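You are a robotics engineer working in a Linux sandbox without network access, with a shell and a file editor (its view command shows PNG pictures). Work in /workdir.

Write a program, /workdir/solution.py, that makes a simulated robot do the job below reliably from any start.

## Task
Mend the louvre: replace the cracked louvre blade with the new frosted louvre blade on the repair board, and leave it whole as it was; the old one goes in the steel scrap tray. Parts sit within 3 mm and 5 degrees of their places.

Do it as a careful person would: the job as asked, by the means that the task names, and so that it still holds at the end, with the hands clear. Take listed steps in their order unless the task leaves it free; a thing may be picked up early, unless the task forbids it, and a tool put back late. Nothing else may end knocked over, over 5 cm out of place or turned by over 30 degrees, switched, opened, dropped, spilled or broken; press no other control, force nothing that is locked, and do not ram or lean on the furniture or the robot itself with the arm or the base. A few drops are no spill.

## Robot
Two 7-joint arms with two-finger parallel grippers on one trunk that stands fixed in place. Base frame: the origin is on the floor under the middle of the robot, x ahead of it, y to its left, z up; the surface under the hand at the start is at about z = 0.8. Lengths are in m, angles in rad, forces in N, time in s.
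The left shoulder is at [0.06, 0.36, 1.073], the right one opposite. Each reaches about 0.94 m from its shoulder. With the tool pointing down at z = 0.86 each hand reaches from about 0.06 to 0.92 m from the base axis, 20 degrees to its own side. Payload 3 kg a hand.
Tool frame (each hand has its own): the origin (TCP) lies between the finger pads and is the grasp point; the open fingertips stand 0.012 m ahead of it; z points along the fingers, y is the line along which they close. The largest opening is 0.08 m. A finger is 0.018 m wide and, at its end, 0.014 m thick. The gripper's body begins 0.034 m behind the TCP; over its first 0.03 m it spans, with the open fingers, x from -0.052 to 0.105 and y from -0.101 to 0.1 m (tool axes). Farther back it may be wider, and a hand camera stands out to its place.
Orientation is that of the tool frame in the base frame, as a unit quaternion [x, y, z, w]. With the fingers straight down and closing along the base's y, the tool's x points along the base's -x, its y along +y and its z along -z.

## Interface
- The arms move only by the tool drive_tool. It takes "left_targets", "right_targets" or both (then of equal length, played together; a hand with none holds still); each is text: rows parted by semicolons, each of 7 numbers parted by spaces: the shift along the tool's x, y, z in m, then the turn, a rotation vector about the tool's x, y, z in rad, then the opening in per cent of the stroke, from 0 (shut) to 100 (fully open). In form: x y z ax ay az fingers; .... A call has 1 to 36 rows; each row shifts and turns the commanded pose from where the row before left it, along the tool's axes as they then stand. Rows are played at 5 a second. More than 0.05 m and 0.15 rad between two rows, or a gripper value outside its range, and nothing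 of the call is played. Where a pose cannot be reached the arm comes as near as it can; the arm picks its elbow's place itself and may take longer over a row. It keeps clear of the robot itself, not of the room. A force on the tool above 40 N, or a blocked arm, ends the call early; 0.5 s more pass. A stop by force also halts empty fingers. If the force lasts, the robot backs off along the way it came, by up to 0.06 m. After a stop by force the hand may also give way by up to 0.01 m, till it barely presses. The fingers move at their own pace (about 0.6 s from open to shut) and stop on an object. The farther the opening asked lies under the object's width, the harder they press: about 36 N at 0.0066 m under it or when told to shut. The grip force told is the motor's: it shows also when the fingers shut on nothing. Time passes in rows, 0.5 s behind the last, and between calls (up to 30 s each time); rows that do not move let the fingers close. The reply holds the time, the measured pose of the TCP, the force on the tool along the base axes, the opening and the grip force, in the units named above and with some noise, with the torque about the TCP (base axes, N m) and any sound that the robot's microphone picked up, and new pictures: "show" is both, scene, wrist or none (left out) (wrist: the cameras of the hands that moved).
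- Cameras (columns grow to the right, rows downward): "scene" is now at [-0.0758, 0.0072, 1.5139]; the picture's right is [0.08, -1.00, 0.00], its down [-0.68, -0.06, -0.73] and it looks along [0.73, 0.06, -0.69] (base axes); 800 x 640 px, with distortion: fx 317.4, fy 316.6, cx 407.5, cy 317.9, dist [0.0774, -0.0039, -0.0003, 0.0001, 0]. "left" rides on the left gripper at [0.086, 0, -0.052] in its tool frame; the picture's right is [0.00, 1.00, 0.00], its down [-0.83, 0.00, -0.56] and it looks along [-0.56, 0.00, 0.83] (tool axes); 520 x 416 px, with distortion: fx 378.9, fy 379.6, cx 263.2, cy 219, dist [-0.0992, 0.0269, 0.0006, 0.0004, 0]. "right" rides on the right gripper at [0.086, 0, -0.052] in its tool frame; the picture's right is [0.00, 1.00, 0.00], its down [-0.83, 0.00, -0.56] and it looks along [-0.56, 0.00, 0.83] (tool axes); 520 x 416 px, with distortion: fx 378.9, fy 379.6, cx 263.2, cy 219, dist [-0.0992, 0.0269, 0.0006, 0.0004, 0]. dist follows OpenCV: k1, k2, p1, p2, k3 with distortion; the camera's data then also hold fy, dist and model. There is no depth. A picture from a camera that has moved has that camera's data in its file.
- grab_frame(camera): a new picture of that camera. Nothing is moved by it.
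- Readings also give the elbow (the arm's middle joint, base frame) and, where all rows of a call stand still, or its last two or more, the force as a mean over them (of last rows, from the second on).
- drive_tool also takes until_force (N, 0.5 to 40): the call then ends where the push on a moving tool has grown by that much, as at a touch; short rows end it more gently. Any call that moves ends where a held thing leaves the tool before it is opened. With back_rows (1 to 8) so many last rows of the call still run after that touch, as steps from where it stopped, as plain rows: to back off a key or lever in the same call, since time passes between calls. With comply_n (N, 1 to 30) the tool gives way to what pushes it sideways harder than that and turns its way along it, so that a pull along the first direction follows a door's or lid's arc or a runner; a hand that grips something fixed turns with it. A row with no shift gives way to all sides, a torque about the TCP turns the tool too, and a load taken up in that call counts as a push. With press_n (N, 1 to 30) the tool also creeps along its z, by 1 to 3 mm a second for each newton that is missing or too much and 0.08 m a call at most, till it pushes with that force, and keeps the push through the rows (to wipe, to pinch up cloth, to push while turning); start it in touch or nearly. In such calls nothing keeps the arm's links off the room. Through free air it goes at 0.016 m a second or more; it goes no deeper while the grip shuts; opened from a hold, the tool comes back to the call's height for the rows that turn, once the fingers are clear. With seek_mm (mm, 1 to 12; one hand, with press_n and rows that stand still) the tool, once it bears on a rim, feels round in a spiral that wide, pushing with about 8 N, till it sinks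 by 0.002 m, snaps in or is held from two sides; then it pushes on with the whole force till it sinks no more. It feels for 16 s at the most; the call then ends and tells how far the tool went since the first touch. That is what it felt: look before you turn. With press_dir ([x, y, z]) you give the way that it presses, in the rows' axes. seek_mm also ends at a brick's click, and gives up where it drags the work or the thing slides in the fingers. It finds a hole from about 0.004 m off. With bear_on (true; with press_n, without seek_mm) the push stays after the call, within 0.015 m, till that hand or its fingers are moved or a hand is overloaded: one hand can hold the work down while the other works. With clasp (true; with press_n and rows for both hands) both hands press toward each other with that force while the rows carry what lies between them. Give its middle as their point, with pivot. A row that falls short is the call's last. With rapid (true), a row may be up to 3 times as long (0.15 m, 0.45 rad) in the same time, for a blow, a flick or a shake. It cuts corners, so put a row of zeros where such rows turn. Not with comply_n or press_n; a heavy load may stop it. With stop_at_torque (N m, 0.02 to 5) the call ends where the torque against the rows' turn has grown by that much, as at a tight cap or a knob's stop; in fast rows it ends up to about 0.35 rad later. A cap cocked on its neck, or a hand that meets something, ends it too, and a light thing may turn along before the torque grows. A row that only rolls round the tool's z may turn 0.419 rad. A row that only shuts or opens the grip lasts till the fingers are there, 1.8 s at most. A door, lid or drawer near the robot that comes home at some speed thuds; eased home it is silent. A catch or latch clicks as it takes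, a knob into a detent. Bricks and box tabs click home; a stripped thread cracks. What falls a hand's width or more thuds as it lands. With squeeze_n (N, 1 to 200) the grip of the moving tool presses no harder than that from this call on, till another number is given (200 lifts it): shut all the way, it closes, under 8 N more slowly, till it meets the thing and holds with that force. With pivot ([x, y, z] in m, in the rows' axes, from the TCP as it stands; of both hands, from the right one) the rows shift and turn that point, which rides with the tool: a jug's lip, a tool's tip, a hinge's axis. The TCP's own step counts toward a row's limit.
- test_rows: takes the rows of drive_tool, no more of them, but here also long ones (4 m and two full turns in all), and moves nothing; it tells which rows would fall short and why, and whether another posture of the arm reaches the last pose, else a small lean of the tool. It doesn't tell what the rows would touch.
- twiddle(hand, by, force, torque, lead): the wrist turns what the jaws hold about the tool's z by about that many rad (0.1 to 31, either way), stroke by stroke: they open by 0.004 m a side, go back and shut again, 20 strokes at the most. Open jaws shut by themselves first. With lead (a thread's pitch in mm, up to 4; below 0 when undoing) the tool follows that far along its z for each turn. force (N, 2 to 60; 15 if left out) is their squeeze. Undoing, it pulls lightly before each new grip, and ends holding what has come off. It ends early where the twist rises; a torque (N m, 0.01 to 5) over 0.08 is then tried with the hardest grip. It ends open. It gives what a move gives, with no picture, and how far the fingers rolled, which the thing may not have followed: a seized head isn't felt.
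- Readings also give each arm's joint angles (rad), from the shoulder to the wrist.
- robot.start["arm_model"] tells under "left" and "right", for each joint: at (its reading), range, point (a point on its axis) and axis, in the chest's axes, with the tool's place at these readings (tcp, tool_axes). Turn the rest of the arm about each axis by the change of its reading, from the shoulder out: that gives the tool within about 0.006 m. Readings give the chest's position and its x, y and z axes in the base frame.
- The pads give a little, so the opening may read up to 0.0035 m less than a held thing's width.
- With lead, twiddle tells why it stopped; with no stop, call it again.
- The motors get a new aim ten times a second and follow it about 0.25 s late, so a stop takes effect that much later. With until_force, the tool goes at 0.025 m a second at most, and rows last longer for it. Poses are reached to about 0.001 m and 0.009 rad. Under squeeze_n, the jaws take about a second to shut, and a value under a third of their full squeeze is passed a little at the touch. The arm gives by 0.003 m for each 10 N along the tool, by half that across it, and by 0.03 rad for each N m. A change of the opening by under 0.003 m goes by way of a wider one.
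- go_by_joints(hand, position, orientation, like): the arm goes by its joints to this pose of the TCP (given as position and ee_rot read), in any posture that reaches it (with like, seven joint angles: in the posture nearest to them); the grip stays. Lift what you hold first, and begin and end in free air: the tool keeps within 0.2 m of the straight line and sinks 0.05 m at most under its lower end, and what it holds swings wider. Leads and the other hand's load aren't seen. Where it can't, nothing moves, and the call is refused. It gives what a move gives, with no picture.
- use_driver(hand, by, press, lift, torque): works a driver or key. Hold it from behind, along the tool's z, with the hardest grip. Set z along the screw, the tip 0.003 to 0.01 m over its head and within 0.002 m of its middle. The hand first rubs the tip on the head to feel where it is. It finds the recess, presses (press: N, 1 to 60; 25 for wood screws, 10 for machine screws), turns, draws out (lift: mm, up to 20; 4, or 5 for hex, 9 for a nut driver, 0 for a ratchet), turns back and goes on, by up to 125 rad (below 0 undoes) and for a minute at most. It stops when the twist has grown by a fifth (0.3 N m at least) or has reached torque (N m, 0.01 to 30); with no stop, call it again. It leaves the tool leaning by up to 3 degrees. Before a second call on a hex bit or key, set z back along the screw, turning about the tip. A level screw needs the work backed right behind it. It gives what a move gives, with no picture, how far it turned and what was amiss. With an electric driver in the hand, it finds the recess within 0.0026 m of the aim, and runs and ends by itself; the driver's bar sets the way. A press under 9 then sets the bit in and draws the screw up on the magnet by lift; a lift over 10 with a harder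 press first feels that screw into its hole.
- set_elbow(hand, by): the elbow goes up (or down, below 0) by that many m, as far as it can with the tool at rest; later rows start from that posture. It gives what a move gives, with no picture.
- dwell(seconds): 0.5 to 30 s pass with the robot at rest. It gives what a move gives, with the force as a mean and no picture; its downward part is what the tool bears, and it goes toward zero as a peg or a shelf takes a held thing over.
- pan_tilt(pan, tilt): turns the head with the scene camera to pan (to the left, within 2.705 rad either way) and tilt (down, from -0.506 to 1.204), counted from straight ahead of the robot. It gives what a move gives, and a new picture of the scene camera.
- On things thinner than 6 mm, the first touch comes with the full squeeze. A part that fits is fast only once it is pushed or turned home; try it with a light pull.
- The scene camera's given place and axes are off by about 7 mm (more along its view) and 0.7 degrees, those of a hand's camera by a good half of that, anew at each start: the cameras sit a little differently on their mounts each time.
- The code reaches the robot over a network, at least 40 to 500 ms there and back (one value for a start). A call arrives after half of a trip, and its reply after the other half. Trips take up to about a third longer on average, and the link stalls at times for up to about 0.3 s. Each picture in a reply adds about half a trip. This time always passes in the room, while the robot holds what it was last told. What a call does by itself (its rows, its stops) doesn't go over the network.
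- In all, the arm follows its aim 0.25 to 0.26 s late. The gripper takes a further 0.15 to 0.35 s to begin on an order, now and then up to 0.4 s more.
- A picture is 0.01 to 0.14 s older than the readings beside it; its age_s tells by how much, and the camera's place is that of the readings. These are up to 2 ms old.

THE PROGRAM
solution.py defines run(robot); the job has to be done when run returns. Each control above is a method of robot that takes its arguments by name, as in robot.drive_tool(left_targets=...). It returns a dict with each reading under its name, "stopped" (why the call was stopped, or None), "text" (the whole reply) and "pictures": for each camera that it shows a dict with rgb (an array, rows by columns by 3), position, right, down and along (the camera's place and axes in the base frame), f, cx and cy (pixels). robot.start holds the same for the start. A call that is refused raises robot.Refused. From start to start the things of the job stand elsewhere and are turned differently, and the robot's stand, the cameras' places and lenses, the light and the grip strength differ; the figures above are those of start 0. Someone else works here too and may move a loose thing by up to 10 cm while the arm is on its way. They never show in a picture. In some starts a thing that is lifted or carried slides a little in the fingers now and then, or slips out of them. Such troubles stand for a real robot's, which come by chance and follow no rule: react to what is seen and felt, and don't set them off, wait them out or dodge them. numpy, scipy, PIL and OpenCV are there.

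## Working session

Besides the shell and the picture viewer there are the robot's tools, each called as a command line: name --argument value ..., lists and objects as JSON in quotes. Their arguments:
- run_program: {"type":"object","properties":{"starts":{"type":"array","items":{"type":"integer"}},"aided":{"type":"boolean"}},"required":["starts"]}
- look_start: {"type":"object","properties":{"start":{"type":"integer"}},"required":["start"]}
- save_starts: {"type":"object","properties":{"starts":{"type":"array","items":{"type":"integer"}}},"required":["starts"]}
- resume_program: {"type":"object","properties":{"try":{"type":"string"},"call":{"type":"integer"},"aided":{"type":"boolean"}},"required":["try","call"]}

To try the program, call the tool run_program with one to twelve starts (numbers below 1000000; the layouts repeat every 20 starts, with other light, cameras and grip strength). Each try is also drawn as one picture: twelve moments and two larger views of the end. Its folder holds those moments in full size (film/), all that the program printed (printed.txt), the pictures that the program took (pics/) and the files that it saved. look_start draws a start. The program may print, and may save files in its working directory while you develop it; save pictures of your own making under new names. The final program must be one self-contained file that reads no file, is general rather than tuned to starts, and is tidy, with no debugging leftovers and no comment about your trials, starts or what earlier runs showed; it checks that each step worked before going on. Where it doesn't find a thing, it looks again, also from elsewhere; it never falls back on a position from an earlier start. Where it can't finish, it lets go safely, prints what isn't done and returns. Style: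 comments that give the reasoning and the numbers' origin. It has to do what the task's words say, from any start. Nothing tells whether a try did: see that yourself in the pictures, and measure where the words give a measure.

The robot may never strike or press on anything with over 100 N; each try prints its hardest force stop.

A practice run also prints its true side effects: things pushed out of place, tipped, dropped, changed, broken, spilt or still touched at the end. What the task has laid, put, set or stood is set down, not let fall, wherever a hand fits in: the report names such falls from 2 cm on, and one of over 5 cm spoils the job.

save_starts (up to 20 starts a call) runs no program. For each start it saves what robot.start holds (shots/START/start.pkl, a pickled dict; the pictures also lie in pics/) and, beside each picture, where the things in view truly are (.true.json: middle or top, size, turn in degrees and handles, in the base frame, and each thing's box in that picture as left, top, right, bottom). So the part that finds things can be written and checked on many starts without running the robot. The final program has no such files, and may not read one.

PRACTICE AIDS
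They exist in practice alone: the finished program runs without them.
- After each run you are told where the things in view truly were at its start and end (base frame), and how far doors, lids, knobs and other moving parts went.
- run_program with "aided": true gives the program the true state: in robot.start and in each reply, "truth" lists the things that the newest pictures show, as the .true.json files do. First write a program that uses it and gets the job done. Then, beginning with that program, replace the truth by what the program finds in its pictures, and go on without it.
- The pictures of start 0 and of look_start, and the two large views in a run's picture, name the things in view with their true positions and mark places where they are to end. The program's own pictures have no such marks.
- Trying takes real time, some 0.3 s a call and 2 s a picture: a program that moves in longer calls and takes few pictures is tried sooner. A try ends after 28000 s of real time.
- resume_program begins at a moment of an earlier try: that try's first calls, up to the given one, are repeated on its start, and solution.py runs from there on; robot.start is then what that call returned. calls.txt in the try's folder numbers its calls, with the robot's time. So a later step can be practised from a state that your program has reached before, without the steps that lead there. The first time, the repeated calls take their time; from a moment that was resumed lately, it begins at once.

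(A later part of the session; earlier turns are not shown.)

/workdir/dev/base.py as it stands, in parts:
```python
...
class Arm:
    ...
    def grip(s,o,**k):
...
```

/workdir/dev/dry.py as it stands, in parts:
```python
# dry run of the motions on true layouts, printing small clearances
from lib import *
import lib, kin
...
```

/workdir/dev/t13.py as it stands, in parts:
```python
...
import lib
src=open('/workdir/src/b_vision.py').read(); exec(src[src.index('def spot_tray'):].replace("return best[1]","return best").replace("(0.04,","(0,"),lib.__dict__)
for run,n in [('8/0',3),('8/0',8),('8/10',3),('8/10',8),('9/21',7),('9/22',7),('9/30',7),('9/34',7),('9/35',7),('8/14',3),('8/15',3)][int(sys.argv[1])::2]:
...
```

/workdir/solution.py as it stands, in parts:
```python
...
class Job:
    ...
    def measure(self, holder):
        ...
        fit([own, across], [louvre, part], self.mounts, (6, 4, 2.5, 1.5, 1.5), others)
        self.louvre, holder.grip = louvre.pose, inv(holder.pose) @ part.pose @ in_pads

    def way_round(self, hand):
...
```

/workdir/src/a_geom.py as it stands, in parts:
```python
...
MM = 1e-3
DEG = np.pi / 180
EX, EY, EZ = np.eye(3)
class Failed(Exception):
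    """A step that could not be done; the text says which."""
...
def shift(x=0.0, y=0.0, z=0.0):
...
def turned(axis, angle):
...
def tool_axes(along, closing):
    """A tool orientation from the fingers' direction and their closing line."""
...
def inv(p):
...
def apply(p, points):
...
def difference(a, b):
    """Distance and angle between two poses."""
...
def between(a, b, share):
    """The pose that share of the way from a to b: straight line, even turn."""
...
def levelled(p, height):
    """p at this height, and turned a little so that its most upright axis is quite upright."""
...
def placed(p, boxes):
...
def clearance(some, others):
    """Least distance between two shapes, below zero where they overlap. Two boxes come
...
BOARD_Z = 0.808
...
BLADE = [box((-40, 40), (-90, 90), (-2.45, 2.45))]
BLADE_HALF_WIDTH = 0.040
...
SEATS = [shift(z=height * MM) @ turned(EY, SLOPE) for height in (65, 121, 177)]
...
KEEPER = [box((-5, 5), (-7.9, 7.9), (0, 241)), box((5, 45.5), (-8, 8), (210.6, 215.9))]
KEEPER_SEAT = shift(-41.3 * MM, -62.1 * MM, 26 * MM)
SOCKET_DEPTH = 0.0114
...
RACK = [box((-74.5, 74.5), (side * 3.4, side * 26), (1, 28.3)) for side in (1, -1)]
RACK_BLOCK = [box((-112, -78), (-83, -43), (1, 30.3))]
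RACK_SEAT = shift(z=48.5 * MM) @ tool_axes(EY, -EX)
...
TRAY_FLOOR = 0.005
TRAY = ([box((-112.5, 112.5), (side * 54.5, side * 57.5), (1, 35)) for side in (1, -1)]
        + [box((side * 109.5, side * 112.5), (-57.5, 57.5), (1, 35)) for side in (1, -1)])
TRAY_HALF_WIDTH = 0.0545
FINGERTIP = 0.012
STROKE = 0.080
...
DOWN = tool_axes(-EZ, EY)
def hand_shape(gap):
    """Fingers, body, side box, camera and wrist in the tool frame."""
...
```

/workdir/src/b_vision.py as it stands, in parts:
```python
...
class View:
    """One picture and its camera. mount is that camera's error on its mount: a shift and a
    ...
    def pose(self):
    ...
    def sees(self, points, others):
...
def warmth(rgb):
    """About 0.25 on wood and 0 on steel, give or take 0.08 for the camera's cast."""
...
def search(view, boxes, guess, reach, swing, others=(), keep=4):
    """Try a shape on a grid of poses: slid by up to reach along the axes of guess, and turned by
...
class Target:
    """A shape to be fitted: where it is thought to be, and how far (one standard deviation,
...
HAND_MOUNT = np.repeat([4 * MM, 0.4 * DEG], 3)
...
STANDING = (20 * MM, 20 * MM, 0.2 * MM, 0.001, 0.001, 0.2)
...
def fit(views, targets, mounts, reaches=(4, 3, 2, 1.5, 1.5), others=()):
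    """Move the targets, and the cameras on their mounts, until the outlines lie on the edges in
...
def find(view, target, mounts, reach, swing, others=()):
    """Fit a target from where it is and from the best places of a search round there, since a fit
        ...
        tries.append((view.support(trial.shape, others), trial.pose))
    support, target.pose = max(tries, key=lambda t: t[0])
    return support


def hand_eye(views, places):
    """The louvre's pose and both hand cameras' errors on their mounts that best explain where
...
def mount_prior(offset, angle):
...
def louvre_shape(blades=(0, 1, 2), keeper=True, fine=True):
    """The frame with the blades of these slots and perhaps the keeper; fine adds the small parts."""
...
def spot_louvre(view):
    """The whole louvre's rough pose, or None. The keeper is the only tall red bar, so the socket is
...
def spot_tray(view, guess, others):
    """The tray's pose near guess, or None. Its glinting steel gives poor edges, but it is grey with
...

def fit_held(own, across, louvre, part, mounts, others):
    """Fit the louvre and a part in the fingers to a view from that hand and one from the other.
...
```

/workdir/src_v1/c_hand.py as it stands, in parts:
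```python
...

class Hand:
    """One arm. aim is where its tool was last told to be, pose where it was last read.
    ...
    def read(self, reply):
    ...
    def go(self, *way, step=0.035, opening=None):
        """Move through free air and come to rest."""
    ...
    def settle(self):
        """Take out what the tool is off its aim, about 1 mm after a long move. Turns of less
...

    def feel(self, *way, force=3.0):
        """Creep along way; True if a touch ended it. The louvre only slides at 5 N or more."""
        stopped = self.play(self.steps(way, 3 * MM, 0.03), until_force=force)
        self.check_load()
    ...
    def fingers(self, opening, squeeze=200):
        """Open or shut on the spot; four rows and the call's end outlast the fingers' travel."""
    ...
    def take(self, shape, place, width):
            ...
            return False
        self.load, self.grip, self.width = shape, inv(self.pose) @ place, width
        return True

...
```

View /workdir/v/m.png

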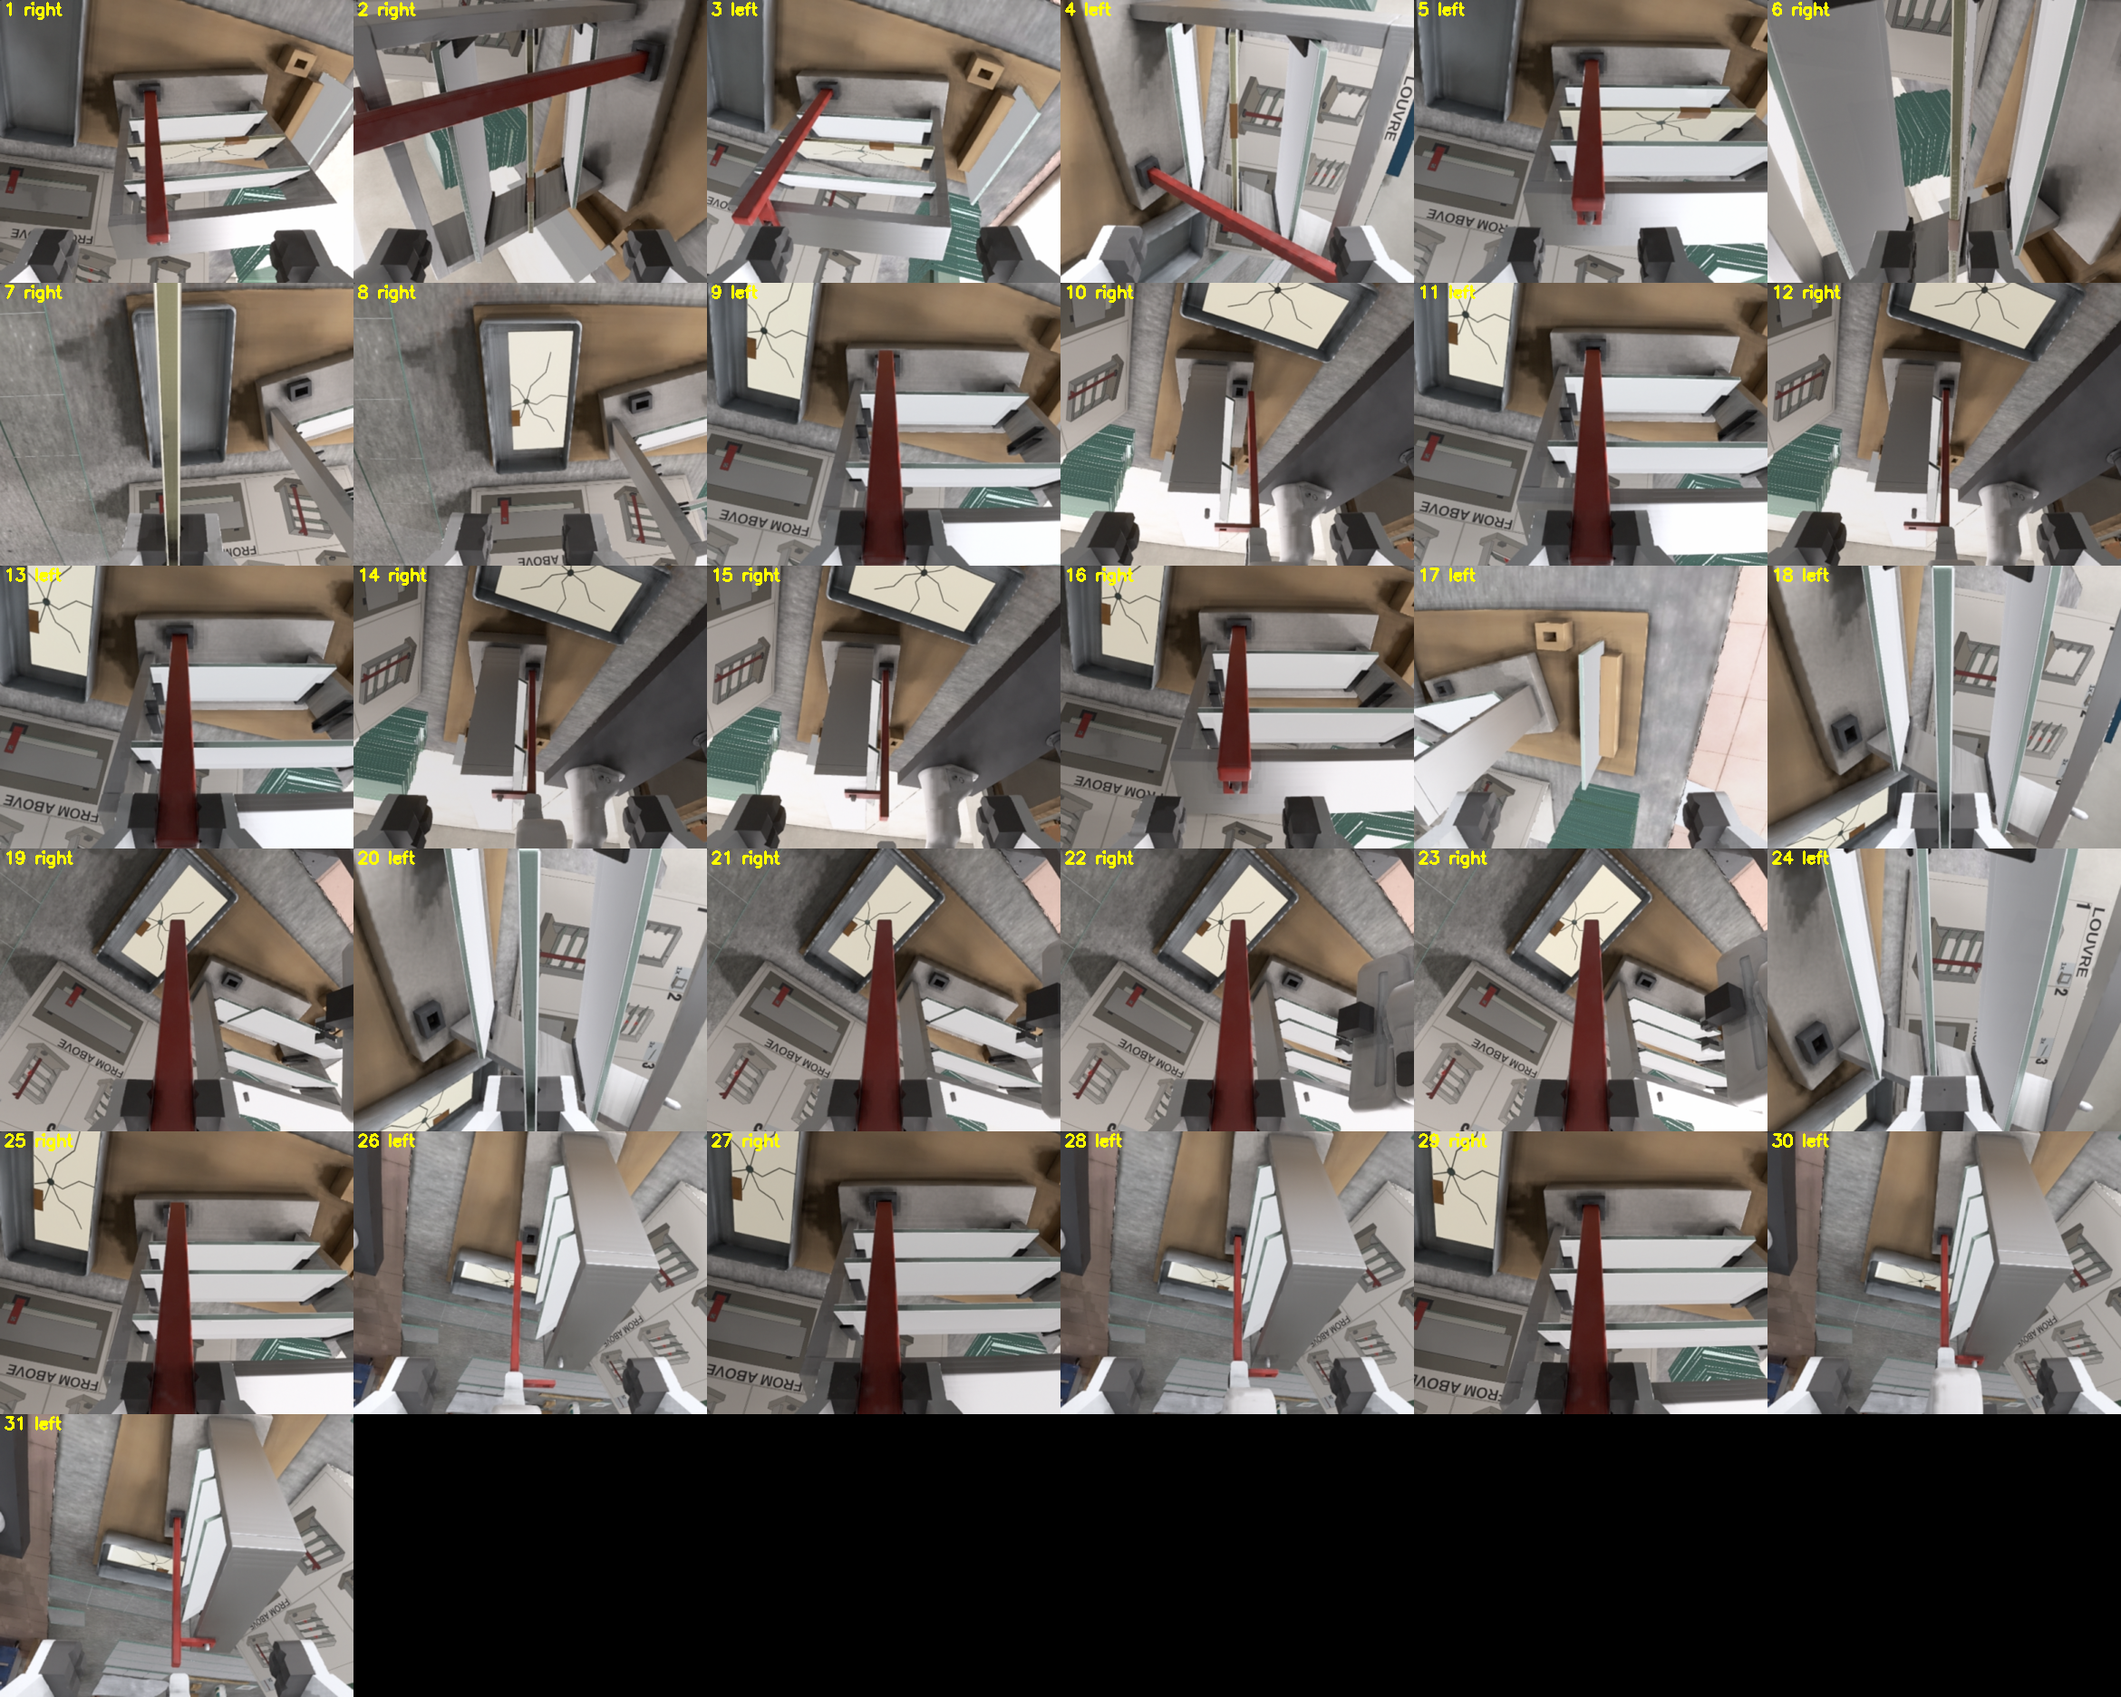

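```bash
cd /workdir && cp -r src src_v2 && python3 - <<'E'
import re
p='src/b_vision.py'; s=open(p).read()
s=s[:s.index('def fit_held')]+'''def cracked_slot(views, louvre):
    """The slot of the cracked blade. Its yellowed face, cracks and tag all make it differ from
    the other two, which are evenly white: it is the one whose colours are warmest and most uneven."""
    face = np.stack(np.meshgrid(np.arange(-36, 37), np.arange(-76, 77, 2), [3]), -1).reshape(-1, 3) * MM
    shape, marks = placed(louvre, louvre_shape()), []
    for seat in SEATS:
        points = apply(louvre @ seat, face)
        colours = np.vstack([view.colours(points)[view.sees(points, shape)] for view in views])
        marks.append(np.mean(warmth(colours)) + np.std(warmth(colours)))
    return int(np.argmax(marks))


def fit_part(own, across, louvre, part, mounts, others, seek):
    """Fit the louvre and one part to a view from each hand. With seek the part is in the fingers
    of the first, part.guess is the pads' frame, and it is first sought wherever it may have slid
    between them. Returns how well the part is borne out in the second view."""
    # The arms' readings disagree by 1 to 2 mm, so the other camera lines itself up on the louvre.
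    play = mount_prior(2 * MM, 0.003)[1]
    fit([own, across], [louvre], {**mounts, across.camera: (across.mount, play)}, others=others + part.shape)
    if seek:
        lined_up = {across.camera: (across.mount, mounts[across.camera][1])}
        find(across, part, lined_up, (0.02, 0.035, 0), 15 * DEG, louvre.shape + others)
        part.guess = part.guess @ levelled(inv(part.guess) @ part.pose, 0)
    fit([own, across], [louvre, part], {**mounts, across.camera: (across.mount, play)}, others=others)
    return across.support(part.shape, louvre.shape + others)
'''
s=s.replace('''    support, target.pose = max(tries, key=lambda t: t[0])
    return support''','''    # Another place has to be clearly better than the one where the thing was thought to be.
    support, target.pose = max(tries, key=lambda t: t[0] + 0.05 * (t is tries[0]))
    return support''')
open(p,'w').write(s)

p='src/c_hand.py'; s=open(p).read()
s=s.replace('''    def feel(self, *way, force=3.0):
        """Creep along way; True if a touch ended it. The louvre only slides at 5 N or more."""
        stopped = self.play(self.steps(way, 3 * MM, 0.03), until_force=force)''','''    def feel(self, *way, force=3.0, step=3 * MM):
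        """Creep along way; True if a touch ended it. The louvre only slides at 5 N or more."""
        stopped = self.play(self.steps(way, step, 0.03), until_force=force)''')
s=s.replace('''        self.load, self.grip, self.width = shape, inv(self.pose) @ place, width
        return True''','''        self.load, self.width = shape, width
        self.grip = PADS @ levelled(inv(self.pose @ PADS) @ place, 0)
        return True''')
s=s.replace('''class Hand:''','''# The frame of the pads' middle plane, its z along their closing line.
PADS = tool_axes(EY, EZ)


class Hand:''')
open(p,'w').write(s)
E
cat > src/d_job.py <<'E'


# ---------------------------------------------------------------- the job

KEEPER_WIDTH = 0.016
BLADE_THICKNESS = 0.005
# A part in the fingers may slide or turn between the pads, but they keep its middle plane.
HELD = (4 * MM, 4 * MM, 0.7 * MM, 0.006, 0.006, 0.06)
# The keeper is held from above, as deep as the gripper's body allows (4 mm over its top).
ON_KEEPER = shift(z=0.211) @ DOWN
# Blades are carried with the TCP this far inside their edge, so that a slide doesn't lose them.
DEPTH = 0.018
# The blade above stands 32 mm farther out. A hand in line with a slot has to keep its TCP this far
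# in front of a seated blade; it gets nearer only by pointing a little flatter than the slot.
STANDOFF, FLATTER = 0.013, 9 * DEG


def attempts(problem, count=3):
    """The tries of a loop that is left on success; it fails if they run out."""
    yield from range(count)
    raise Failed(problem)


def at_blade(hand, depth, flatter=0.0):
    """The tool in a blade's frame: fingers across its front edge, the TCP depth inside that edge.
    Each hand turns its camera to its own side, which its wrist reaches with the elbow up."""
    return shift(x=depth - BLADE_HALF_WIDTH) @ turned(EY, -flatter) @ tool_axes(EX, hand.out * EZ)


def leaning(angle):
    """The tool pointing left and down at this angle, its camera toward the robot."""
    return tool_axes((0, np.cos(angle), -np.sin(angle)), (0, np.sin(angle), np.cos(angle)))


class Job:
    def __init__(self, robot):
        self.robot = robot
        self.left, self.right = Hand(robot, "left"), Hand(robot, "right")
        self.mounts = {camera: mount_prior(0.2 * MM, 0.0007) for camera in ("left", "right")}
        self.louvre = self.rack = self.tray = self.slot = None
        self.blades, self.keeper_in = {0, 1, 2}, True
        self.faults = []

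    @property
    def louvre_boxes(self):
        return louvre_shape(self.blades, self.keeper_in)

    @property
    def seat(self):
        return self.louvre @ SEATS[self.slot]

    def other(self, hand):
        return self.left if hand is self.right else self.right

    def loads(self, but=None):
        return [b for hand in (self.left, self.right) if hand is not but for b in placed(hand.held, hand.load)]

    # ------------------------------------------------------------ places for the hands

    def rest(self, hand):
        """Up and out of the other arm's way."""
        middle = 0.0 if self.louvre is None else self.louvre[1, 3]
        hand.go(pose((0.40, middle + 0.36 * hand.out, 1.2)) @ DOWN)

    def way_round(self, hand):
        """From in front of the slots to beside the louvre, a blade's half length clear of it."""
        return [self.louvre @ shift(-0.13, 0, 0.25) @ turned(EY, 75 * DEG) @ at_blade(hand, BLADE_HALF_WIDTH),
                self.louvre @ pose((-0.145, 0.12 * hand.out, 0.27), (0, 0, -45 * DEG * hand.out)) @ DOWN]

    def aside(self, hand):
        """Where a hand waits with the keeper, its camera on the slots."""
        return self.louvre @ pose((-0.13, 0.21 * hand.out, 0.37), (0, 0, -25 * DEG * hand.out)) @ DOWN

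    # ------------------------------------------------------------ looking

    def look(self, hand):
        picture = self.robot.grab_frame(camera=hand.side)["pictures"][hand.side]
        return View(hand.side, picture, self.mounts[hand.side][0], hand.shape[:4] + self.other(hand).shape)

    def locate(self, view, boxes, guess, others=()):
        """A standing thing's pose, or None: fitted from where it was, else sought ever wider round
        there. A right fit has 0.7 to 0.9 of its outline borne out, a wrong one 0.35 at most."""
        others = [*others, *self.loads()]
        target = Target(boxes, guess, STANDING)
        fit([view], [target], self.mounts, others=others)
        if view.support(target.shape, others) > 0.62 and difference(guess, target.pose)[0] < 2 * MM:
            return levelled(target.pose, BOARD_Z)
        for reach, swing in ((0.02, 4 * DEG), (0.12, 30 * DEG)):
            if find(view, target, self.mounts, (reach, reach, 0), swing, others) > 0.5:
                return levelled(target.pose, BOARD_Z)
        return None

    def see_louvre(self, hand):
        """Bring the louvre's pose up to date, from farther back if need be; returns the view."""
        for attempt in attempts("the louvre was not seen"):
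            if attempt:
                hand.go(hand.aim @ shift(z=-0.04))
            view = self.look(hand)
            found = self.locate(view, self.louvre_boxes, self.louvre)
            if found is not None:
                self.louvre = found
                return view

    def approach(self, hand, place):
        """Go to a place by the louvre and look, until the louvre is where it was expected."""
        for _ in attempts("the louvre keeps moving"):
            hand.go(self.louvre @ place)
            self.see_louvre(hand)
            if difference(hand.pose, self.louvre @ place)[0] < 0.012:
                return

    def measure(self, holder):
        """Find out how the load lies in holder's fingers now, and where the louvre is."""
        for attempt in attempts("the part in the fingers was not seen"):
            if attempt:
                self.other(holder).go(shift(z=0.02) @ self.other(holder).aim)
            across, own = self.see_louvre(self.other(holder)), self.look(holder)
            louvre = Target(self.louvre_boxes, self.louvre, STANDING)
            pads = holder.pose @ PADS
            in_pads = levelled(inv(pads) @ holder.held, 0)
            part = Target(placed(in_pads, holder.load), pads, HELD)
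            if fit_part(own, across, louvre, part, self.mounts, self.loads(but=holder), seek=True) > 0.5:
                self.louvre = levelled(louvre.pose, BOARD_Z)
                holder.grip = inv(holder.pose) @ part.pose @ in_pads @ inv(inv(self.louvre) @ louvre.pose) @ inv(inv(louvre.pose) @ self.louvre)
                return

    def sits(self, hand, boxes, place):
        """Whether a part that is not yet counted to the louvre is within the task's 3 mm and
        5 degrees of its place there."""
        across, own = self.see_louvre(self.other(hand)), self.look(hand)
        louvre = Target(self.louvre_boxes, self.louvre, STANDING)
        part = Target(boxes, self.louvre @ place, (2 * MM, 2 * MM, 2 * MM, 0.02, 0.02, 0.02))
        support = fit_part(own, across, louvre, part, self.mounts, self.loads(but=hand), seek=False)
        distance, angle = difference(louvre.pose @ place, part.pose)
        return support > 0.4 and distance < 3 * MM and angle < 5 * DEG

    def glance(self):
        """Rough places from the head's camera. The rack is to the louvre's left, and the tray on
        the other side of the board, 0.42 m from the rack."""
        reply = self.robot.start
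        for attempt in attempts("no louvre was seen", 4):
            if attempt:
                self.rest(self.left)
                self.rest(self.right)
                reply = self.robot.pan_tilt(pan=(0.0, 0.3, -0.3)[attempt - 1], tilt=0.8)
            scene = View("scene", reply["pictures"]["scene"], np.zeros(6))
            self.louvre = spot_louvre(scene)
            if self.louvre is not None:
                break
        self.rack = search(scene, RACK + RACK_BLOCK + placed(RACK_SEAT, BLADE), pose(self.louvre[:3, 3] + 0.2 * EY),
                           (0.12, 0.10, 0), 15 * DEG, placed(self.louvre, self.louvre_boxes), keep=1)[0]
        self.tray = self.rack @ shift(y=-0.42)

    def survey(self):
        """Each hand looks at the louvre from above and along the slots. That gives its place, the
        cracked blade and, as the parts have only 1 mm of play, how each camera sits on its mount."""
        self.glance()
        self.rest(self.left)
        views, places = [], []
        for hand in (self.right, self.left):
            overview = looking((-0.20, 0.06 * hand.out, 0.37), (0, 0.03 * hand.out, 0.11), EX)
            near = shift(y=0.03 * hand.out) @ SEATS[1] @ at_blade(hand, -0.11)
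            for place in (overview, near):
                view, found = self.first_look(hand, place)
                views.append(view)
                places.append(found)
            hand.go(self.louvre @ shift(-0.13, 0.04 * hand.out, 0.33) @ DOWN)
            if hand is self.right:
                self.rest(hand)
        place, errors = hand_eye(views, places)
        louvre = Target(self.louvre_boxes, place, STANDING)
        guesses = {side: (error, np.diag(HAND_MOUNT ** 2)) for side, error in errors.items()}
        self.mounts = fit(views, [louvre], guesses, (2.5, 1.5, 1.5))
        self.louvre = levelled(louvre.pose, BOARD_Z)
        self.slot = cracked_slot(views[::2], self.louvre)

    def first_look(self, hand, place):
        """A view from a place by the louvre, and the louvre's pose in it with height and tilt
        left free, since the camera's error is not known yet."""
        fine = (0.012, 0.012, 0.008), 2 * DEG
        for attempt in attempts("the louvre was not seen"):
            hand.go(self.louvre @ shift(0, 0.01 * attempt * hand.out, 0.015 * attempt) @ place, opening=STROKE)
            view = self.look(hand)
            louvre = Target(self.louvre_boxes, self.louvre, (20 * MM, 20 * MM, 6 * MM, 0.01, 0.01, 0.2))
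            for reach, swing in (fine, ((0.03, 0.03, 0.008), 5 * DEG), ((0.12, 0.12, 0), 30 * DEG), fine):
                if find(view, louvre, self.mounts, reach, swing) > 0.62:
                    self.louvre = levelled(louvre.pose, BOARD_Z)
                    return view, louvre.pose

    # ------------------------------------------------------------ the keeper

    def lift_keeper(self, hand):
        top = KEEPER_SEAT @ ON_KEEPER
        hand.go(self.louvre @ shift(-0.04, 0, 0.08) @ top, opening=0.04)
        for _ in attempts("the keeper could not be gripped"):
            self.approach(hand, shift(z=0.06) @ top)
            hand.go(self.louvre @ shift(z=0.048) @ top)
            hand.settle()
            if not hand.feel(self.louvre @ top):
                hand.fingers(0)
                if hand.take(KEEPER, self.louvre @ KEEPER_SEAT, KEEPER_WIDTH):
                    break
                hand.fingers(0.04)
        self.keeper_in = False
        # Socket and pin let go after 12 mm; the rest of the lift allows for a slide in the fingers.
        hand.go(shift(z=0.024) @ hand.aim, step=0.006)
        hand.go(self.louvre @ shift(z=0.06) @ top, self.louvre @ shift(-0.08, 0, 0.08) @ top, self.aside(hand), step=0.02)

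    def seat_keeper(self, hand):
        """Lower the keeper into its socket and over its pin, the other hand watching from the side."""
        other = self.other(hand)

        def holding(out, high):
            return self.louvre @ shift(-out, 0, high) @ KEEPER_SEAT @ inv(hand.grip)

        hand.go(holding(0.08, 0.08), holding(0.03, 0.05), step=0.02)
        eye = (-0.045 - 0.025 * other.out, -0.062 + 0.283 * other.out, 0.35)
        other.go(self.louvre @ looking(eye, (-0.04, -0.062, 0.125), EZ), opening=STROKE)
        self.measure(hand)
        for _ in attempts("the keeper would not go into its socket", 4):
            hand.go(holding(0.001, SOCKET_DEPTH + 0.007), step=0.006)
            self.measure(hand)
            hand.go(holding(0, SOCKET_DEPTH + 0.005), step=0.005)
            hand.settle()
            hand.feel(holding(0, -0.003), step=2 * MM)
            if difference(hand.pose, holding(0, 0))[0] < 3.5 * MM and self.sits(hand, KEEPER, KEEPER_SEAT):
                break
            hand.go(shift(z=0.02) @ hand.aim, step=0.005)
        hand.let_go(0.04)
        hand.go(shift(z=0.06) @ hand.aim, step=0.015)
        if not self.sits(hand, KEEPER, KEEPER_SEAT):
            raise Failed("the keeper did not stay in its socket")
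        self.keeper_in = True
        self.rest(other)
        self.rest(hand)

    # ------------------------------------------------------------ the cracked blade

    def pull_old_blade(self):
        hand = self.right
        hand.go(*self.way_round(hand)[::-1], self.seat @ at_blade(hand, -0.06, FLATTER), opening=0.02)
        for _ in attempts("the cracked blade could not be gripped"):
            self.approach(hand, SEATS[self.slot] @ at_blade(hand, -0.04, FLATTER))
            hand.go(self.seat @ at_blade(hand, -0.02, FLATTER))
            hand.settle()
            hand.feel(self.seat @ at_blade(hand, 0.002, FLATTER))
            # A light pinch lets the hand come into line with the slot as it draws the blade out.
            hand.fingers(0, squeeze=10)
            if abs(hand.gap - BLADE_THICKNESS) < 3 * MM:
                drawn = self.seat @ shift(x=-DEPTH - STANDOFF - 0.002)
                hand.go(self.seat @ at_blade(hand, -0.016), drawn @ at_blade(hand, 0.002), step=0.002)
                # The rails hold it by friction while the fingers take a deeper grip.
                hand.fingers(0.02)
                hand.go(drawn @ at_blade(hand, DEPTH), step=0.005)
                hand.fingers(0)
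                if hand.take(BLADE, drawn, BLADE_THICKNESS):
                    break
            hand.fingers(0.02)
        self.blades.remove(self.slot)
        hand.go(self.seat @ shift(x=-0.095) @ at_blade(hand, DEPTH), step=0.006)

    def see_tray(self, above):
        """Look down on the tray from above it, until two looks agree on its place."""
        last, others = None, placed(self.louvre, self.louvre_boxes)
        for attempt in attempts("the tray was not seen", 6):
            self.right.go(self.tray @ shift(0, -0.012 * (attempt % 3), 0.02 * attempt) @ above, step=0.025)
            found = spot_tray(self.look(self.right), self.tray, others + self.loads())
            if found is not None:
                self.tray = found
                if last is not None and difference(last, found)[0] < 6 * MM and difference(last, found)[1] < 3 * DEG:
                    self.tray = between(last, found, 0.5)
                    return
            last = found

    def scrap_old_blade(self):
        """Stand the blade on the tray's floor, leaning, and let it down on the lower finger."""
        hand = self.right
        above = shift(-0.08, -0.01, 0.28) @ leaning(85 * DEG)
        hand.go(*self.way_round(hand), self.tray @ above, step=0.025)
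        self.see_tray(above)
        foot = self.tray @ shift(0, TRAY_HALF_WIDTH - 0.008, TRAY_FLOOR + 0.0015)
        # The last 40 mm run along the blade's plane, so its foot lands there however far it has slid.
        touch = foot @ leaning(57 * DEG) @ shift(z=DEPTH - 2 * BLADE_HALF_WIDTH)
        hand.go(shift(z=0.08) @ touch @ shift(z=-0.04), touch @ shift(z=-0.04), step=0.02)
        hand.feel(touch @ shift(z=0.006), force=3.5)
        hand.let_go(0.011)
        steps = []
        for share in np.linspace(0, 1, 14):
            tilt, gap = (54 - 32 * share) * DEG, min(0.028, 0.011 + 0.04 * share)
            edge = shift(0, -0.08 * np.cos(tilt), 0.08 * np.sin(tilt))
            steps.append((foot @ edge @ leaning((57 + 10 * share) * DEG) @ shift(y=gap / 2 - 0.002), gap))
        hand.play(hand.steps([steps[0][0]], 0.005) + steps)
        hand.go(hand.aim @ shift(z=-0.02), step=0.005)
        hand.go(shift(z=0.12) @ hand.aim, self.tray @ above)
        lying = self.tray @ shift(0, 0.008, TRAY_FLOOR + BLADE_THICKNESS / 2) @ turned(EZ, 90 * DEG)
        if find(self.look(hand), Target(BLADE, lying, STANDING), self.mounts, (0.025, 0.03, 0), 10 * DEG,
                placed(self.tray, TRAY)) < 0.5:
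            self.faults.append("the cracked blade is not seen lying flat in the tray")
        self.rest(hand)

    # ------------------------------------------------------------ the new blade

    def see_new_blade(self, racked):
        """The new blade's pose in its rack, or None; racked is where in it the blade was."""
        view, others = self.look(self.left), placed(self.louvre, self.louvre_boxes)
        found = self.locate(view, RACK + RACK_BLOCK + placed(racked, BLADE), self.rack, others)
        if found is None:
            return None
        rack = Target(RACK + RACK_BLOCK, found, STANDING)
        blade = Target(BLADE, found @ racked, (0.3 * MM, 20 * MM, 1 * MM, 0.015, 0.05, 0.002))
        find(view, blade, self.mounts, (0, 0.1, 0), 0, others + rack.shape)
        fit([view], [rack, blade], self.mounts, others=others)
        self.rack = levelled(rack.pose, BOARD_Z)
        return inv(self.rack) @ blade.pose

    def take_new_blade(self):
        hand, louvre = self.left, placed(self.louvre, self.louvre_boxes)

        def grasp(x, up=0.0, aside=0.0):
            """The tool on the blade's top edge, at x along the rack."""
            _, y, z = apply(racked, (-BLADE_HALF_WIDTH, 0, 0))
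            return self.rack @ shift(x, y + aside, z - DEPTH + up) @ DOWN

        def room(x):
            return min(clearance(placed(grasp(x, up), hand_shape(0.025)), louvre) for up in (0, 0.045))

        for attempt in attempts("the new blade could not be found and gripped", 4):
            eye = (-0.15, 0.09 - 0.03 * (attempt % 2), 0.33 + 0.03 * attempt)
            hand.go(self.rack @ looking(eye, (0, 0, 0.04), EX), opening=STROKE)
            racked = self.see_new_blade(RACK_SEAT)
            if racked is None:
                continue
            # The louvre may leave no room for the hand over the blade's middle. Then the blade is
            # first drawn along the rack, as far as the rack still carries it.
            places = sorted(np.arange(-0.08, 0.051, 0.005), key=lambda x: max(-x, 1.6 * x))
            place = next((x for x in places if room(x) > 0.008), None)
            if place is None:
                raise Failed("the louvre leaves no room to grip the new blade")
            hand.go(grasp(place, 0.16, 0.06), grasp(place, 0.04, 0.06), grasp(place, 0.04), opening=0.025, step=0.025)
            before, again = grasp(place), self.see_new_blade(racked)
            if again is not None:
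                racked = again
            if again is not None and difference(before, grasp(place))[0] < 6 * MM:
                hand.go(grasp(place, 0.038))
                hand.settle()
                if not hand.feel(grasp(place)):
                    hand.fingers(0)
                    middle, wanted = racked[0, 3], np.clip(place, -0.055, 0.025)
                    if abs(wanted - middle) > 0.015:
                        drawn = place + wanted - middle
                        hand.go(grasp(place, 0.002), grasp(drawn, 0.002), grasp(drawn), step=0.008)
                        hand.fingers(0.025)
                        hand.go(grasp(place), step=0.015)
                        hand.fingers(0)
                        middle = wanted
                    if hand.take(BLADE, grasp(middle) @ inv(at_blade(hand, DEPTH)), BLADE_THICKNESS):
                        break
                    hand.fingers(0.025)
            hand.go(grasp(place, 0.04), grasp(place, 0.04, 0.06), grasp(place, 0.16, 0.06), step=0.025)
        hand.go(grasp(place, 0.045), step=0.008)
        hand.go(grasp(place, 0.055, 0.06), grasp(place, 0.19, 0.06), grasp(-0.13, 0.20, 0.03), step=0.02)

    def insert_new_blade(self):
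        hand = self.left

        def holding(out, high=0.0):
            return self.seat @ shift(-out, 0, high) @ inv(hand.grip)

        hand.go(*self.way_round(hand)[::-1], holding(0.11), holding(0.10, 1.5 * MM), step=0.025)
        self.measure(hand)
        for _ in attempts("the new blade would not go into its slot", 4):
            hand.go(holding(0.076, 1.5 * MM), step=0.006)
            self.measure(hand)
            hand.go(holding(0.074, 1.5 * MM), step=0.005)
            hand.settle()
            # It passes high over the lower rails' ends, then sinks to the middle between the rails.
            last = STANDOFF + inv(hand.grip)[0, 3] + BLADE_HALF_WIDTH
            hand.feel(holding(0.056, 1.5 * MM), holding(0.053, 0.6 * MM), holding(last, 0.6 * MM), force=4)
            if (inv(self.seat) @ hand.held)[0, 3] > -0.04:
                break
            hand.go(shift(*self.seat[:3, 0] * -0.02) @ hand.aim, step=0.005)
        hand.let_go(0.02)
        for _ in attempts("the new blade would not go home"):
            hand.go(self.seat @ at_blade(hand, -0.065, FLATTER), step=0.008)
            hand.fingers(0)
            hand.feel(self.seat @ at_blade(hand, -0.008 - FINGERTIP, FLATTER), force=4)
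            hand.feel(self.seat @ at_blade(hand, 0.002 - FINGERTIP, FLATTER), force=2.5, step=1.5 * MM)
            hand.go(self.seat @ at_blade(hand, -0.065, FLATTER), step=0.02, opening=0.04)
            if self.sits(hand, BLADE, SEATS[self.slot]):
                break
        self.blades.add(self.slot)
        hand.go(*self.way_round(hand))
        self.rest(hand)
E
python3 - <<'E'
p='/workdir/src/d_job.py'; s=open(p).read()
s=s.replace('''                self.louvre = levelled(louvre.pose, BOARD_Z)
                holder.grip = inv(holder.pose) @ part.pose @ in_pads @ inv(inv(self.louvre) @ louvre.pose) @ inv(inv(louvre.pose) @ self.louvre)
''','''                self.louvre, holder.grip = louvre.pose, inv(holder.pose) @ part.pose @ in_pads
''')
open(p,'w').write(s)
E
cat > src/z_run.py <<'E'


def run(robot):
    job = Job(robot)
    try:
        job.survey()
        job.lift_keeper(job.left)
        job.pull_old_blade()
        job.scrap_old_blade()
        job.seat_keeper(job.left)
        job.lift_keeper(job.right)
        job.take_new_blade()
        job.insert_new_blade()
        job.seat_keeper(job.right)
    except Failed as why:
        job.faults.append(str(why))
    for fault in job.faults:
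        print("Not done:", fault)
E
cat > dev/dry_patch.py <<'E'
lib.search=lambda *a,**k:[rk]
def _find(v,t,*a,**k):
    if len(t.boxes)>5: t.pose=fr
    return 1
lib.find=_find
lib.hand_eye=lambda v,p:(fr,{})
lib.spot_tray=lambda *a:tr
lib.cracked_slot=lambda *a:int(__import__('os').environ.get('SLOT',1))
lib.Job.measure=lambda s,h:None
lib.Job.sits=lambda *a:True
lib.Job.locate=lambda s,v,b,g,*a,**k:fr if len(b)>8 else rk
def _fingers(h,op,squeeze=200): play(h,[(h.aim,op)]); h.gap=max(op,0.005)
lib.Hand.fingers=_fingers
E
sed -i 's/^from lib import \*/from lib import */' dev/dry.py; cd dev; (OMP_NUM_THREADS=1 timeout 560 python3 dry.py > /tmp/dry.txt 2>&1); cut -c1-250 /tmp/dry.txt
```

```text
survey:814 l ik {17: -50} | view, found = self.first_look(hand, place)
survey:817 l ik {17: -59} | hand.go(self.louvre @ shift(-0.13, 0.04 * hand.out
lift_keeper:849 l body-louvre {0: 4, 1: 4, 2: 4, 3: 4, 4: 4, 5: 4, 6: 4, 7: 4, 8: 4, 9: 4, 10: 4, 11: 4, 12: 4, 13: 4, 14: 4, 15: 4, 16: 4, 17: 4, 18: 4, 19: 4} | if not hand.feel(self.louvre @ top):
lift_keeper:849 r body-louvre {0: 4, 1: 4, 2: 4, 3: 4, 4: 4, 5: 4, 6: 4, 7: 4, 8: 4, 9: 4, 10: 4, 11: 4, 12: 4, 13: 4, 14: 4, 15: 4, 16: 4, 17: 4, 18: 4, 19: 4} | if not hand.feel(self.louvre @ top):
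lift_keeper:850 l body-louvre {0: 4, 1: 4, 2: 4, 3: 4, 4: 4, 5: 4, 6: 4, 7: 4, 8: 4, 9: 4, 10: 4, 11: 4, 12: 4, 13: 4, 14: 4, 15: 4, 16: 4, 17: 4, 18: 4, 19: 4} | hand.fingers(0)
lift_keeper:850 r body-louvre {0: 4, 1: 4, 2: 4, 3: 4, 4: 4, 5: 4, 6: 4, 7: 4, 8: 4, 9: 4, 10: 4, 11: 4, 12: 4, 13: 4, 14: 4, 15: 4, 16: 4, 17: 4, 18: 4, 19: 4} | hand.fingers(0)
lift_keeper:856 l load {0: -2, 1: -2, 2: -2, 3: -2, 4: -2, 5: -2, 6: -2, 7: -2, 8: -2, 9: -2, 10: -2, 11: -2, 12: -2, 13: -2, 14: -2, 15: -2, 16: -2, 17: -2, 18: -2, 19: -2} | hand.go(shift(z=0.024) @ hand.aim, step=0.006)
lift_keeper:856 r load {0: -2, 1: -2, 2: -2, 3: -2, 4: -2, 5: -2, 6: -2, 7: -2, 8: -2, 9: -2, 10: -2, 11: -2, 12: -2, 13: -2, 14: -2, 15: -2, 16: -2, 17: -2, 18: -2, 19: -2} | hand.go(shift(z=0.024) @ hand.aim, step=0.006)
lift_keeper:857 l load {0: 2, 1: 2, 2: 2, 3: 2, 4: 2, 5: 2, 6: 2, 7: 2, 8: 2, 9: 2, 10: 2, 11: 2, 12: 2, 13: 2, 14: 2, 15: 2, 16: 2, 17: 2, 18: 2, 19: 2} | hand.go(self.louvre @ shift(z=0.06) @ top, self.lo
lift_keeper:857 r load {0: 2, 1: 2, 2: 2, 3: 2, 4: 2, 5: 2, 6: 2, 7: 2, 8: 2, 9: 2, 10: 2, 11: 2, 12: 2, 13: 2, 14: 2, 15: 2, 16: 2, 17: 2, 18: 2, 19: 2} | hand.go(self.louvre @ shift(z=0.06) @ top, self.lo
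seat_keeper:871 l load {0: 3, 1: 3, 2: 3, 3: 3, 4: 3, 5: 3, 6: 3, 7: 3, 8: 3, 9: 3, 10: 3, 11: 3, 12: 3, 13: 3, 14: 3, 15: 3, 16: 3, 17: 3, 18: 3, 19: 3} | hand.go(holding(0.001, SOCKET_DEPTH + 0.007), step
seat_keeper:871 r load {0: 3, 1: 3, 2: 3, 3: 3, 4: 3, 5: 3, 6: 3, 7: 3, 8: 3, 9: 3, 10: 3, 11: 3, 12: 3, 13: 3, 14: 3, 15: 3, 16: 3, 17: 3, 18: 3, 19: 3} | hand.go(holding(0.001, SOCKET_DEPTH + 0.007), step
seat_keeper:873 l load {0: 2, 1: 2, 2: 2, 3: 2, 4: 2, 5: 2, 6: 2, 7: 2, 8: 2, 9: 2, 10: 2, 11: 2, 12: 2, 13: 2, 14: 2, 15: 2, 16: 2, 17: 2, 18: 2, 19: 2} | hand.go(holding(0, SOCKET_DEPTH + 0.005), step=0.0
seat_keeper:873 r load {0: 2, 1: 2, 2: 2, 3: 2, 4: 2, 5: 2, 6: 2, 7: 2, 8: 2, 9: 2, 10: 2, 11: 2, 12: 2, 13: 2, 14: 2, 15: 2, 16: 2, 17: 2, 18: 2, 19: 2} | hand.go(holding(0, SOCKET_DEPTH + 0.005), step=0.0
seat_keeper:874 l load {0: 2, 1: 2, 2: 2, 3: 2, 4: 2, 5: 2, 6: 2, 7: 2, 8: 2, 9: 2, 10: 2, 11: 2, 12: 2, 13: 2, 14: 2, 15: 2, 16: 2, 17: 2, 18: 2, 19: 2} | hand.settle()
seat_keeper:874 r load {0: 2, 1: 2, 2: 2, 3: 2, 4: 2, 5: 2, 6: 2, 7: 2, 8: 2, 9: 2, 10: 2, 11: 2, 12: 2, 13: 2, 14: 2, 15: 2, 16: 2, 17: 2, 18: 2, 19: 2} | hand.settle()
seat_keeper:875 l load {0: -5, 1: -5, 2: -5, 3: -5, 4: -5, 5: -5, 6: -5, 7: -5, 8: -5, 9: -5, 10: -5, 11: -5, 12: -5, 13: -5, 14: -5, 15: -5, 16: -5, 17: -5, 18: -5, 19: -5} | hand.feel(holding(0, -0.003), step=2 * MM)
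seat_keeper:875 r load {0: -5, 1: -5, 2: -5, 3: -5, 4: -5, 5: -5, 6: -5, 7: -5, 8: -5, 9: -5, 10: -5, 11: -5, 12: -5, 13: -5, 14: -5, 15: -5, 16: -5, 17: -5, 18: -5, 19: -5} | hand.feel(holding(0, -0.003), step=2 * MM)
pull_old_blade:891 r ik {1: -123, 14: -130} | hand.go(*self.way_round(hand)[::-1], self.seat @ a
pull_old_blade:893 r ik {1: -165, 14: -153} | self.approach(hand, SEATS[self.slot] @ at_blade(ha
pull_old_blade:894 r ik {1: -198, 14: -172} | hand.go(self.seat @ at_blade(hand, -0.02, FLATTER)
pull_old_blade:895 r ik {1: -198, 14: -172} | hand.settle()
pull_old_blade:896 r body-louvre {0: 3, 1: 3, 2: 3, 3: 3, 4: 3, 5: 3, 6: 3, 7: 3, 8: 3, 9: 3, 10: 3, 11: 3, 12: 3, 13: 3, 14: 3, 15: 3, 16: 3, 17: 3, 18: 3, 19: 3} | hand.feel(self.seat @ at_blade(hand, 0.002, FLATTE
pull_old_blade:896 r ik {1: -226, 14: -186} | hand.feel(self.seat @ at_blade(hand, 0.002, FLATTE
pull_old_blade:898 r body-louvre {0: 3, 1: 3, 2: 3, 3: 3, 4: 3, 5: 3, 6: 3, 7: 3, 8: 3, 9: 3, 10: 3, 11: 3, 12: 3, 13: 3, 14: 3, 15: 3, 16: 3, 17: 3, 18: 3, 19: 3} | hand.fingers(0, squeeze=10)
pull_old_blade:898 r ik {1: -226, 14: -186} | hand.fingers(0, squeeze=10)
pull_old_blade:901 r body-louvre {0: 4, 1: 5, 2: 5, 3: 5, 4: 5, 5: 4, 6: 5, 7: 5, 8: 5, 9: 4, 10: 5, 11: 5, 12: 5, 13: 5, 14: 5, 15: 4, 16: 5, 17: 5, 18: 4, 19: 4} | hand.go(self.seat @ at_blade(hand, -0.016), drawn 
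pull_old_blade:901 r ik {1: -156, 14: -118} | hand.go(self.seat @ at_blade(hand, -0.016), drawn 
pull_old_blade:904 r body-louvre {0: 6, 1: 6, 2: 6, 3: 6, 4: 6, 5: 6, 6: 6, 7: 6, 8: 6, 9: 6, 10: 6, 11: 6, 12: 6, 13: 6, 14: 6, 15: 6, 16: 6, 17: 6, 18: 6, 19: 6} | hand.go(drawn @ at_blade(hand, DEPTH), step=0.005)
pull_old_blade:904 r ik {1: -29} | hand.go(drawn @ at_blade(hand, DEPTH), step=0.005)
pull_old_blade:905 r body-louvre {0: 6, 1: 6, 2: 6, 3: 6, 4: 6, 5: 6, 6: 6, 7: 6, 8: 6, 9: 6, 10: 6, 11: 6, 12: 6, 13: 6, 14: 6, 15: 6, 16: 6, 17: 6, 18: 6, 19: 6} | hand.fingers(0)
pull_old_blade:905 r ik {1: -29} | hand.fingers(0)
pull_old_blade:910 r load {0: 1, 1: 1, 2: 1, 3: 1, 4: 1, 5: 1, 6: 1, 7: 1, 8: 1, 9: 1, 10: 1, 11: 1, 12: 1, 13: 1, 14: 1, 15: 1, 16: 1, 17: 1, 18: 1, 19: 1} | hand.go(self.seat @ shift(x=-0.095) @ at_blade(han
pull_old_blade:910 r ik {1: -8} | hand.go(self.seat @ shift(x=-0.095) @ at_blade(han
scrap_old_blade:929 r load {6: 5, 13: 7} | hand.go(*self.way_round(hand), self.tray @ above, 
scrap_old_blade:935 r load {0: 3, 1: 3, 2: 3, 3: 3, 4: 3, 5: 3, 6: 3, 7: 3, 8: 3, 9: 3, 10: 3, 11: 3, 12: 3, 13: 3, 14: 3, 15: 3, 16: 3, 17: 3, 18: 3, 19: 3} | hand.feel(touch @ shift(z=0.006), force=3.5)
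scrap_old_blade:935 r body-rest {0: 9, 1: 9, 2: 9, 3: 9, 4: 9, 5: 9, 6: 9, 7: 9, 8: 9, 9: 9, 10: 9, 11: 9, 12: 9, 13: 9, 14: 9, 15: 9, 16: 9, 17: 9, 18: 9, 19: 9} | hand.feel(touch @ shift(z=0.006), force=3.5)
scrap_old_blade:936 r body-rest {0: 9, 1: 9, 2: 9, 3: 9, 4: 9, 5: 9, 6: 9, 7: 9, 8: 9, 9: 9, 10: 9, 11: 9, 12: 9, 13: 9, 14: 9, 15: 9, 16: 9, 17: 9, 18: 9, 19: 9} | hand.let_go(0.011)
take_new_blade:989 l ik {10: -71} | hand.go(grasp(place, 0.16, 0.06), grasp(place, 0.0
take_new_blade:1001 l ik {2: -39, 10: -77} | hand.go(grasp(place, 0.002), grasp(drawn, 0.002), 
take_new_blade:1002 l ik {2: -39, 10: -77} | hand.fingers(0.025)
take_new_blade:1003 l ik {10: -44} | hand.go(grasp(place), step=0.015)
take_new_blade:1010 l load {0: 1, 1: 1, 2: 1, 3: 1, 4: 1, 5: 1, 6: 1, 7: 1, 8: 1, 9: 1, 10: 1, 11: 1, 12: 1, 13: 1, 14: 1, 15: 1, 16: 1, 17: 1, 18: 1, 19: 1} | hand.go(grasp(place, 0.045), step=0.008)
take_new_blade:1011 l ik {10: -55} | hand.go(grasp(place, 0.055, 0.06), grasp(place, 0.
insert_new_blade:1019 l ik {17: -132} | hand.go(*self.way_round(hand)[::-1], holding(0.11)
insert_new_blade:1022 l load {0: 8, 1: 8, 2: 8, 3: 8, 4: 8, 5: 8, 6: 8, 7: 8, 8: 8, 9: 8, 10: 8, 11: 8, 12: 8, 13: 8, 14: 8, 15: 8, 16: 8, 17: 8, 18: 8, 19: 8} | hand.go(holding(0.076, 1.5 * MM), step=0.006)
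insert_new_blade:1022 l ik {17: -171} | hand.go(holding(0.076, 1.5 * MM), step=0.006)
insert_new_blade:1024 l load {0: 6, 1: 6, 2: 6, 3: 6, 4: 6, 5: 6, 6: 6, 7: 6, 8: 6, 9: 6, 10: 6, 11: 6, 12: 6, 13: 6, 14: 6, 15: 6, 16: 6, 17: 6, 18: 6, 19: 6} | hand.go(holding(0.074, 1.5 * MM), step=0.005)
insert_new_blade:1024 l ik {17: -174} | hand.go(holding(0.074, 1.5 * MM), step=0.005)
insert_new_blade:1025 l load {0: 6, 1: 6, 2: 6, 3: 6, 4: 6, 5: 6, 6: 6, 7: 6, 8: 6, 9: 6, 10: 6, 11: 6, 12: 6, 13: 6, 14: 6, 15: 6, 16: 6, 17: 6, 18: 6, 19: 6} | hand.settle()
insert_new_blade:1025 l ik {17: -173} | hand.settle()
insert_new_blade:1028 l load {0: 1, 1: 1, 2: 1, 3: 1, 4: 1, 5: 1, 6: 1, 7: 1, 8: 1, 9: 1, 10: 1, 11: 1, 12: 1, 13: 1, 14: 1, 15: 1, 16: 1, 17: 1, 18: 1, 19: 1} | hand.feel(holding(0.056, 1.5 * MM), holding(0.053,
insert_new_blade:1028 l ik {0: -46, 17: -226} | hand.feel(holding(0.056, 1.5 * MM), holding(0.053,
insert_new_blade:1028 l body-louvre {0: 4, 1: 4, 2: 4, 3: 4, 4: 4, 5: 4, 6: 4, 7: 4, 8: 4, 9: 4, 10: 4, 11: 4, 12: 4, 13: 4, 14: 4, 15: 4, 16: 4, 17: 4, 18: 4, 19: 4} | hand.feel(holding(0.056, 1.5 * MM), holding(0.053,
insert_new_blade:1032 l body-louvre {0: 4, 1: 4, 2: 4, 3: 4, 4: 4, 5: 4, 6: 4, 7: 4, 8: 4, 9: 4, 10: 4, 11: 4, 12: 4, 13: 4, 14: 4, 15: 4, 16: 4, 17: 4, 18: 4, 19: 4} | hand.let_go(0.02)
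insert_new_blade:1032 l ik {0: -46, 17: -226} | hand.let_go(0.02)
insert_new_blade:1034 l ik {0: -172, 17: -467} | hand.go(self.seat @ at_blade(hand, -0.065, FLATTER
insert_new_blade:1035 l ik {0: -172, 17: -467} | hand.fingers(0)
insert_new_blade:1036 l ik {0: -228, 12: -53, 17: -514} | hand.feel(self.seat @ at_blade(hand, -0.008 - FING
insert_new_blade:1037 l ik {0: -237, 12: -66, 17: -519} | hand.feel(self.seat @ at_blade(hand, 0.002 - FINGE
insert_new_blade:1038 l ik {0: -220, 12: -40, 17: -507} | hand.go(self.seat @ at_blade(hand, -0.065, FLATTER
insert_new_blade:1042 l ik {17: -195} | hand.go(*self.way_round(hand))
```

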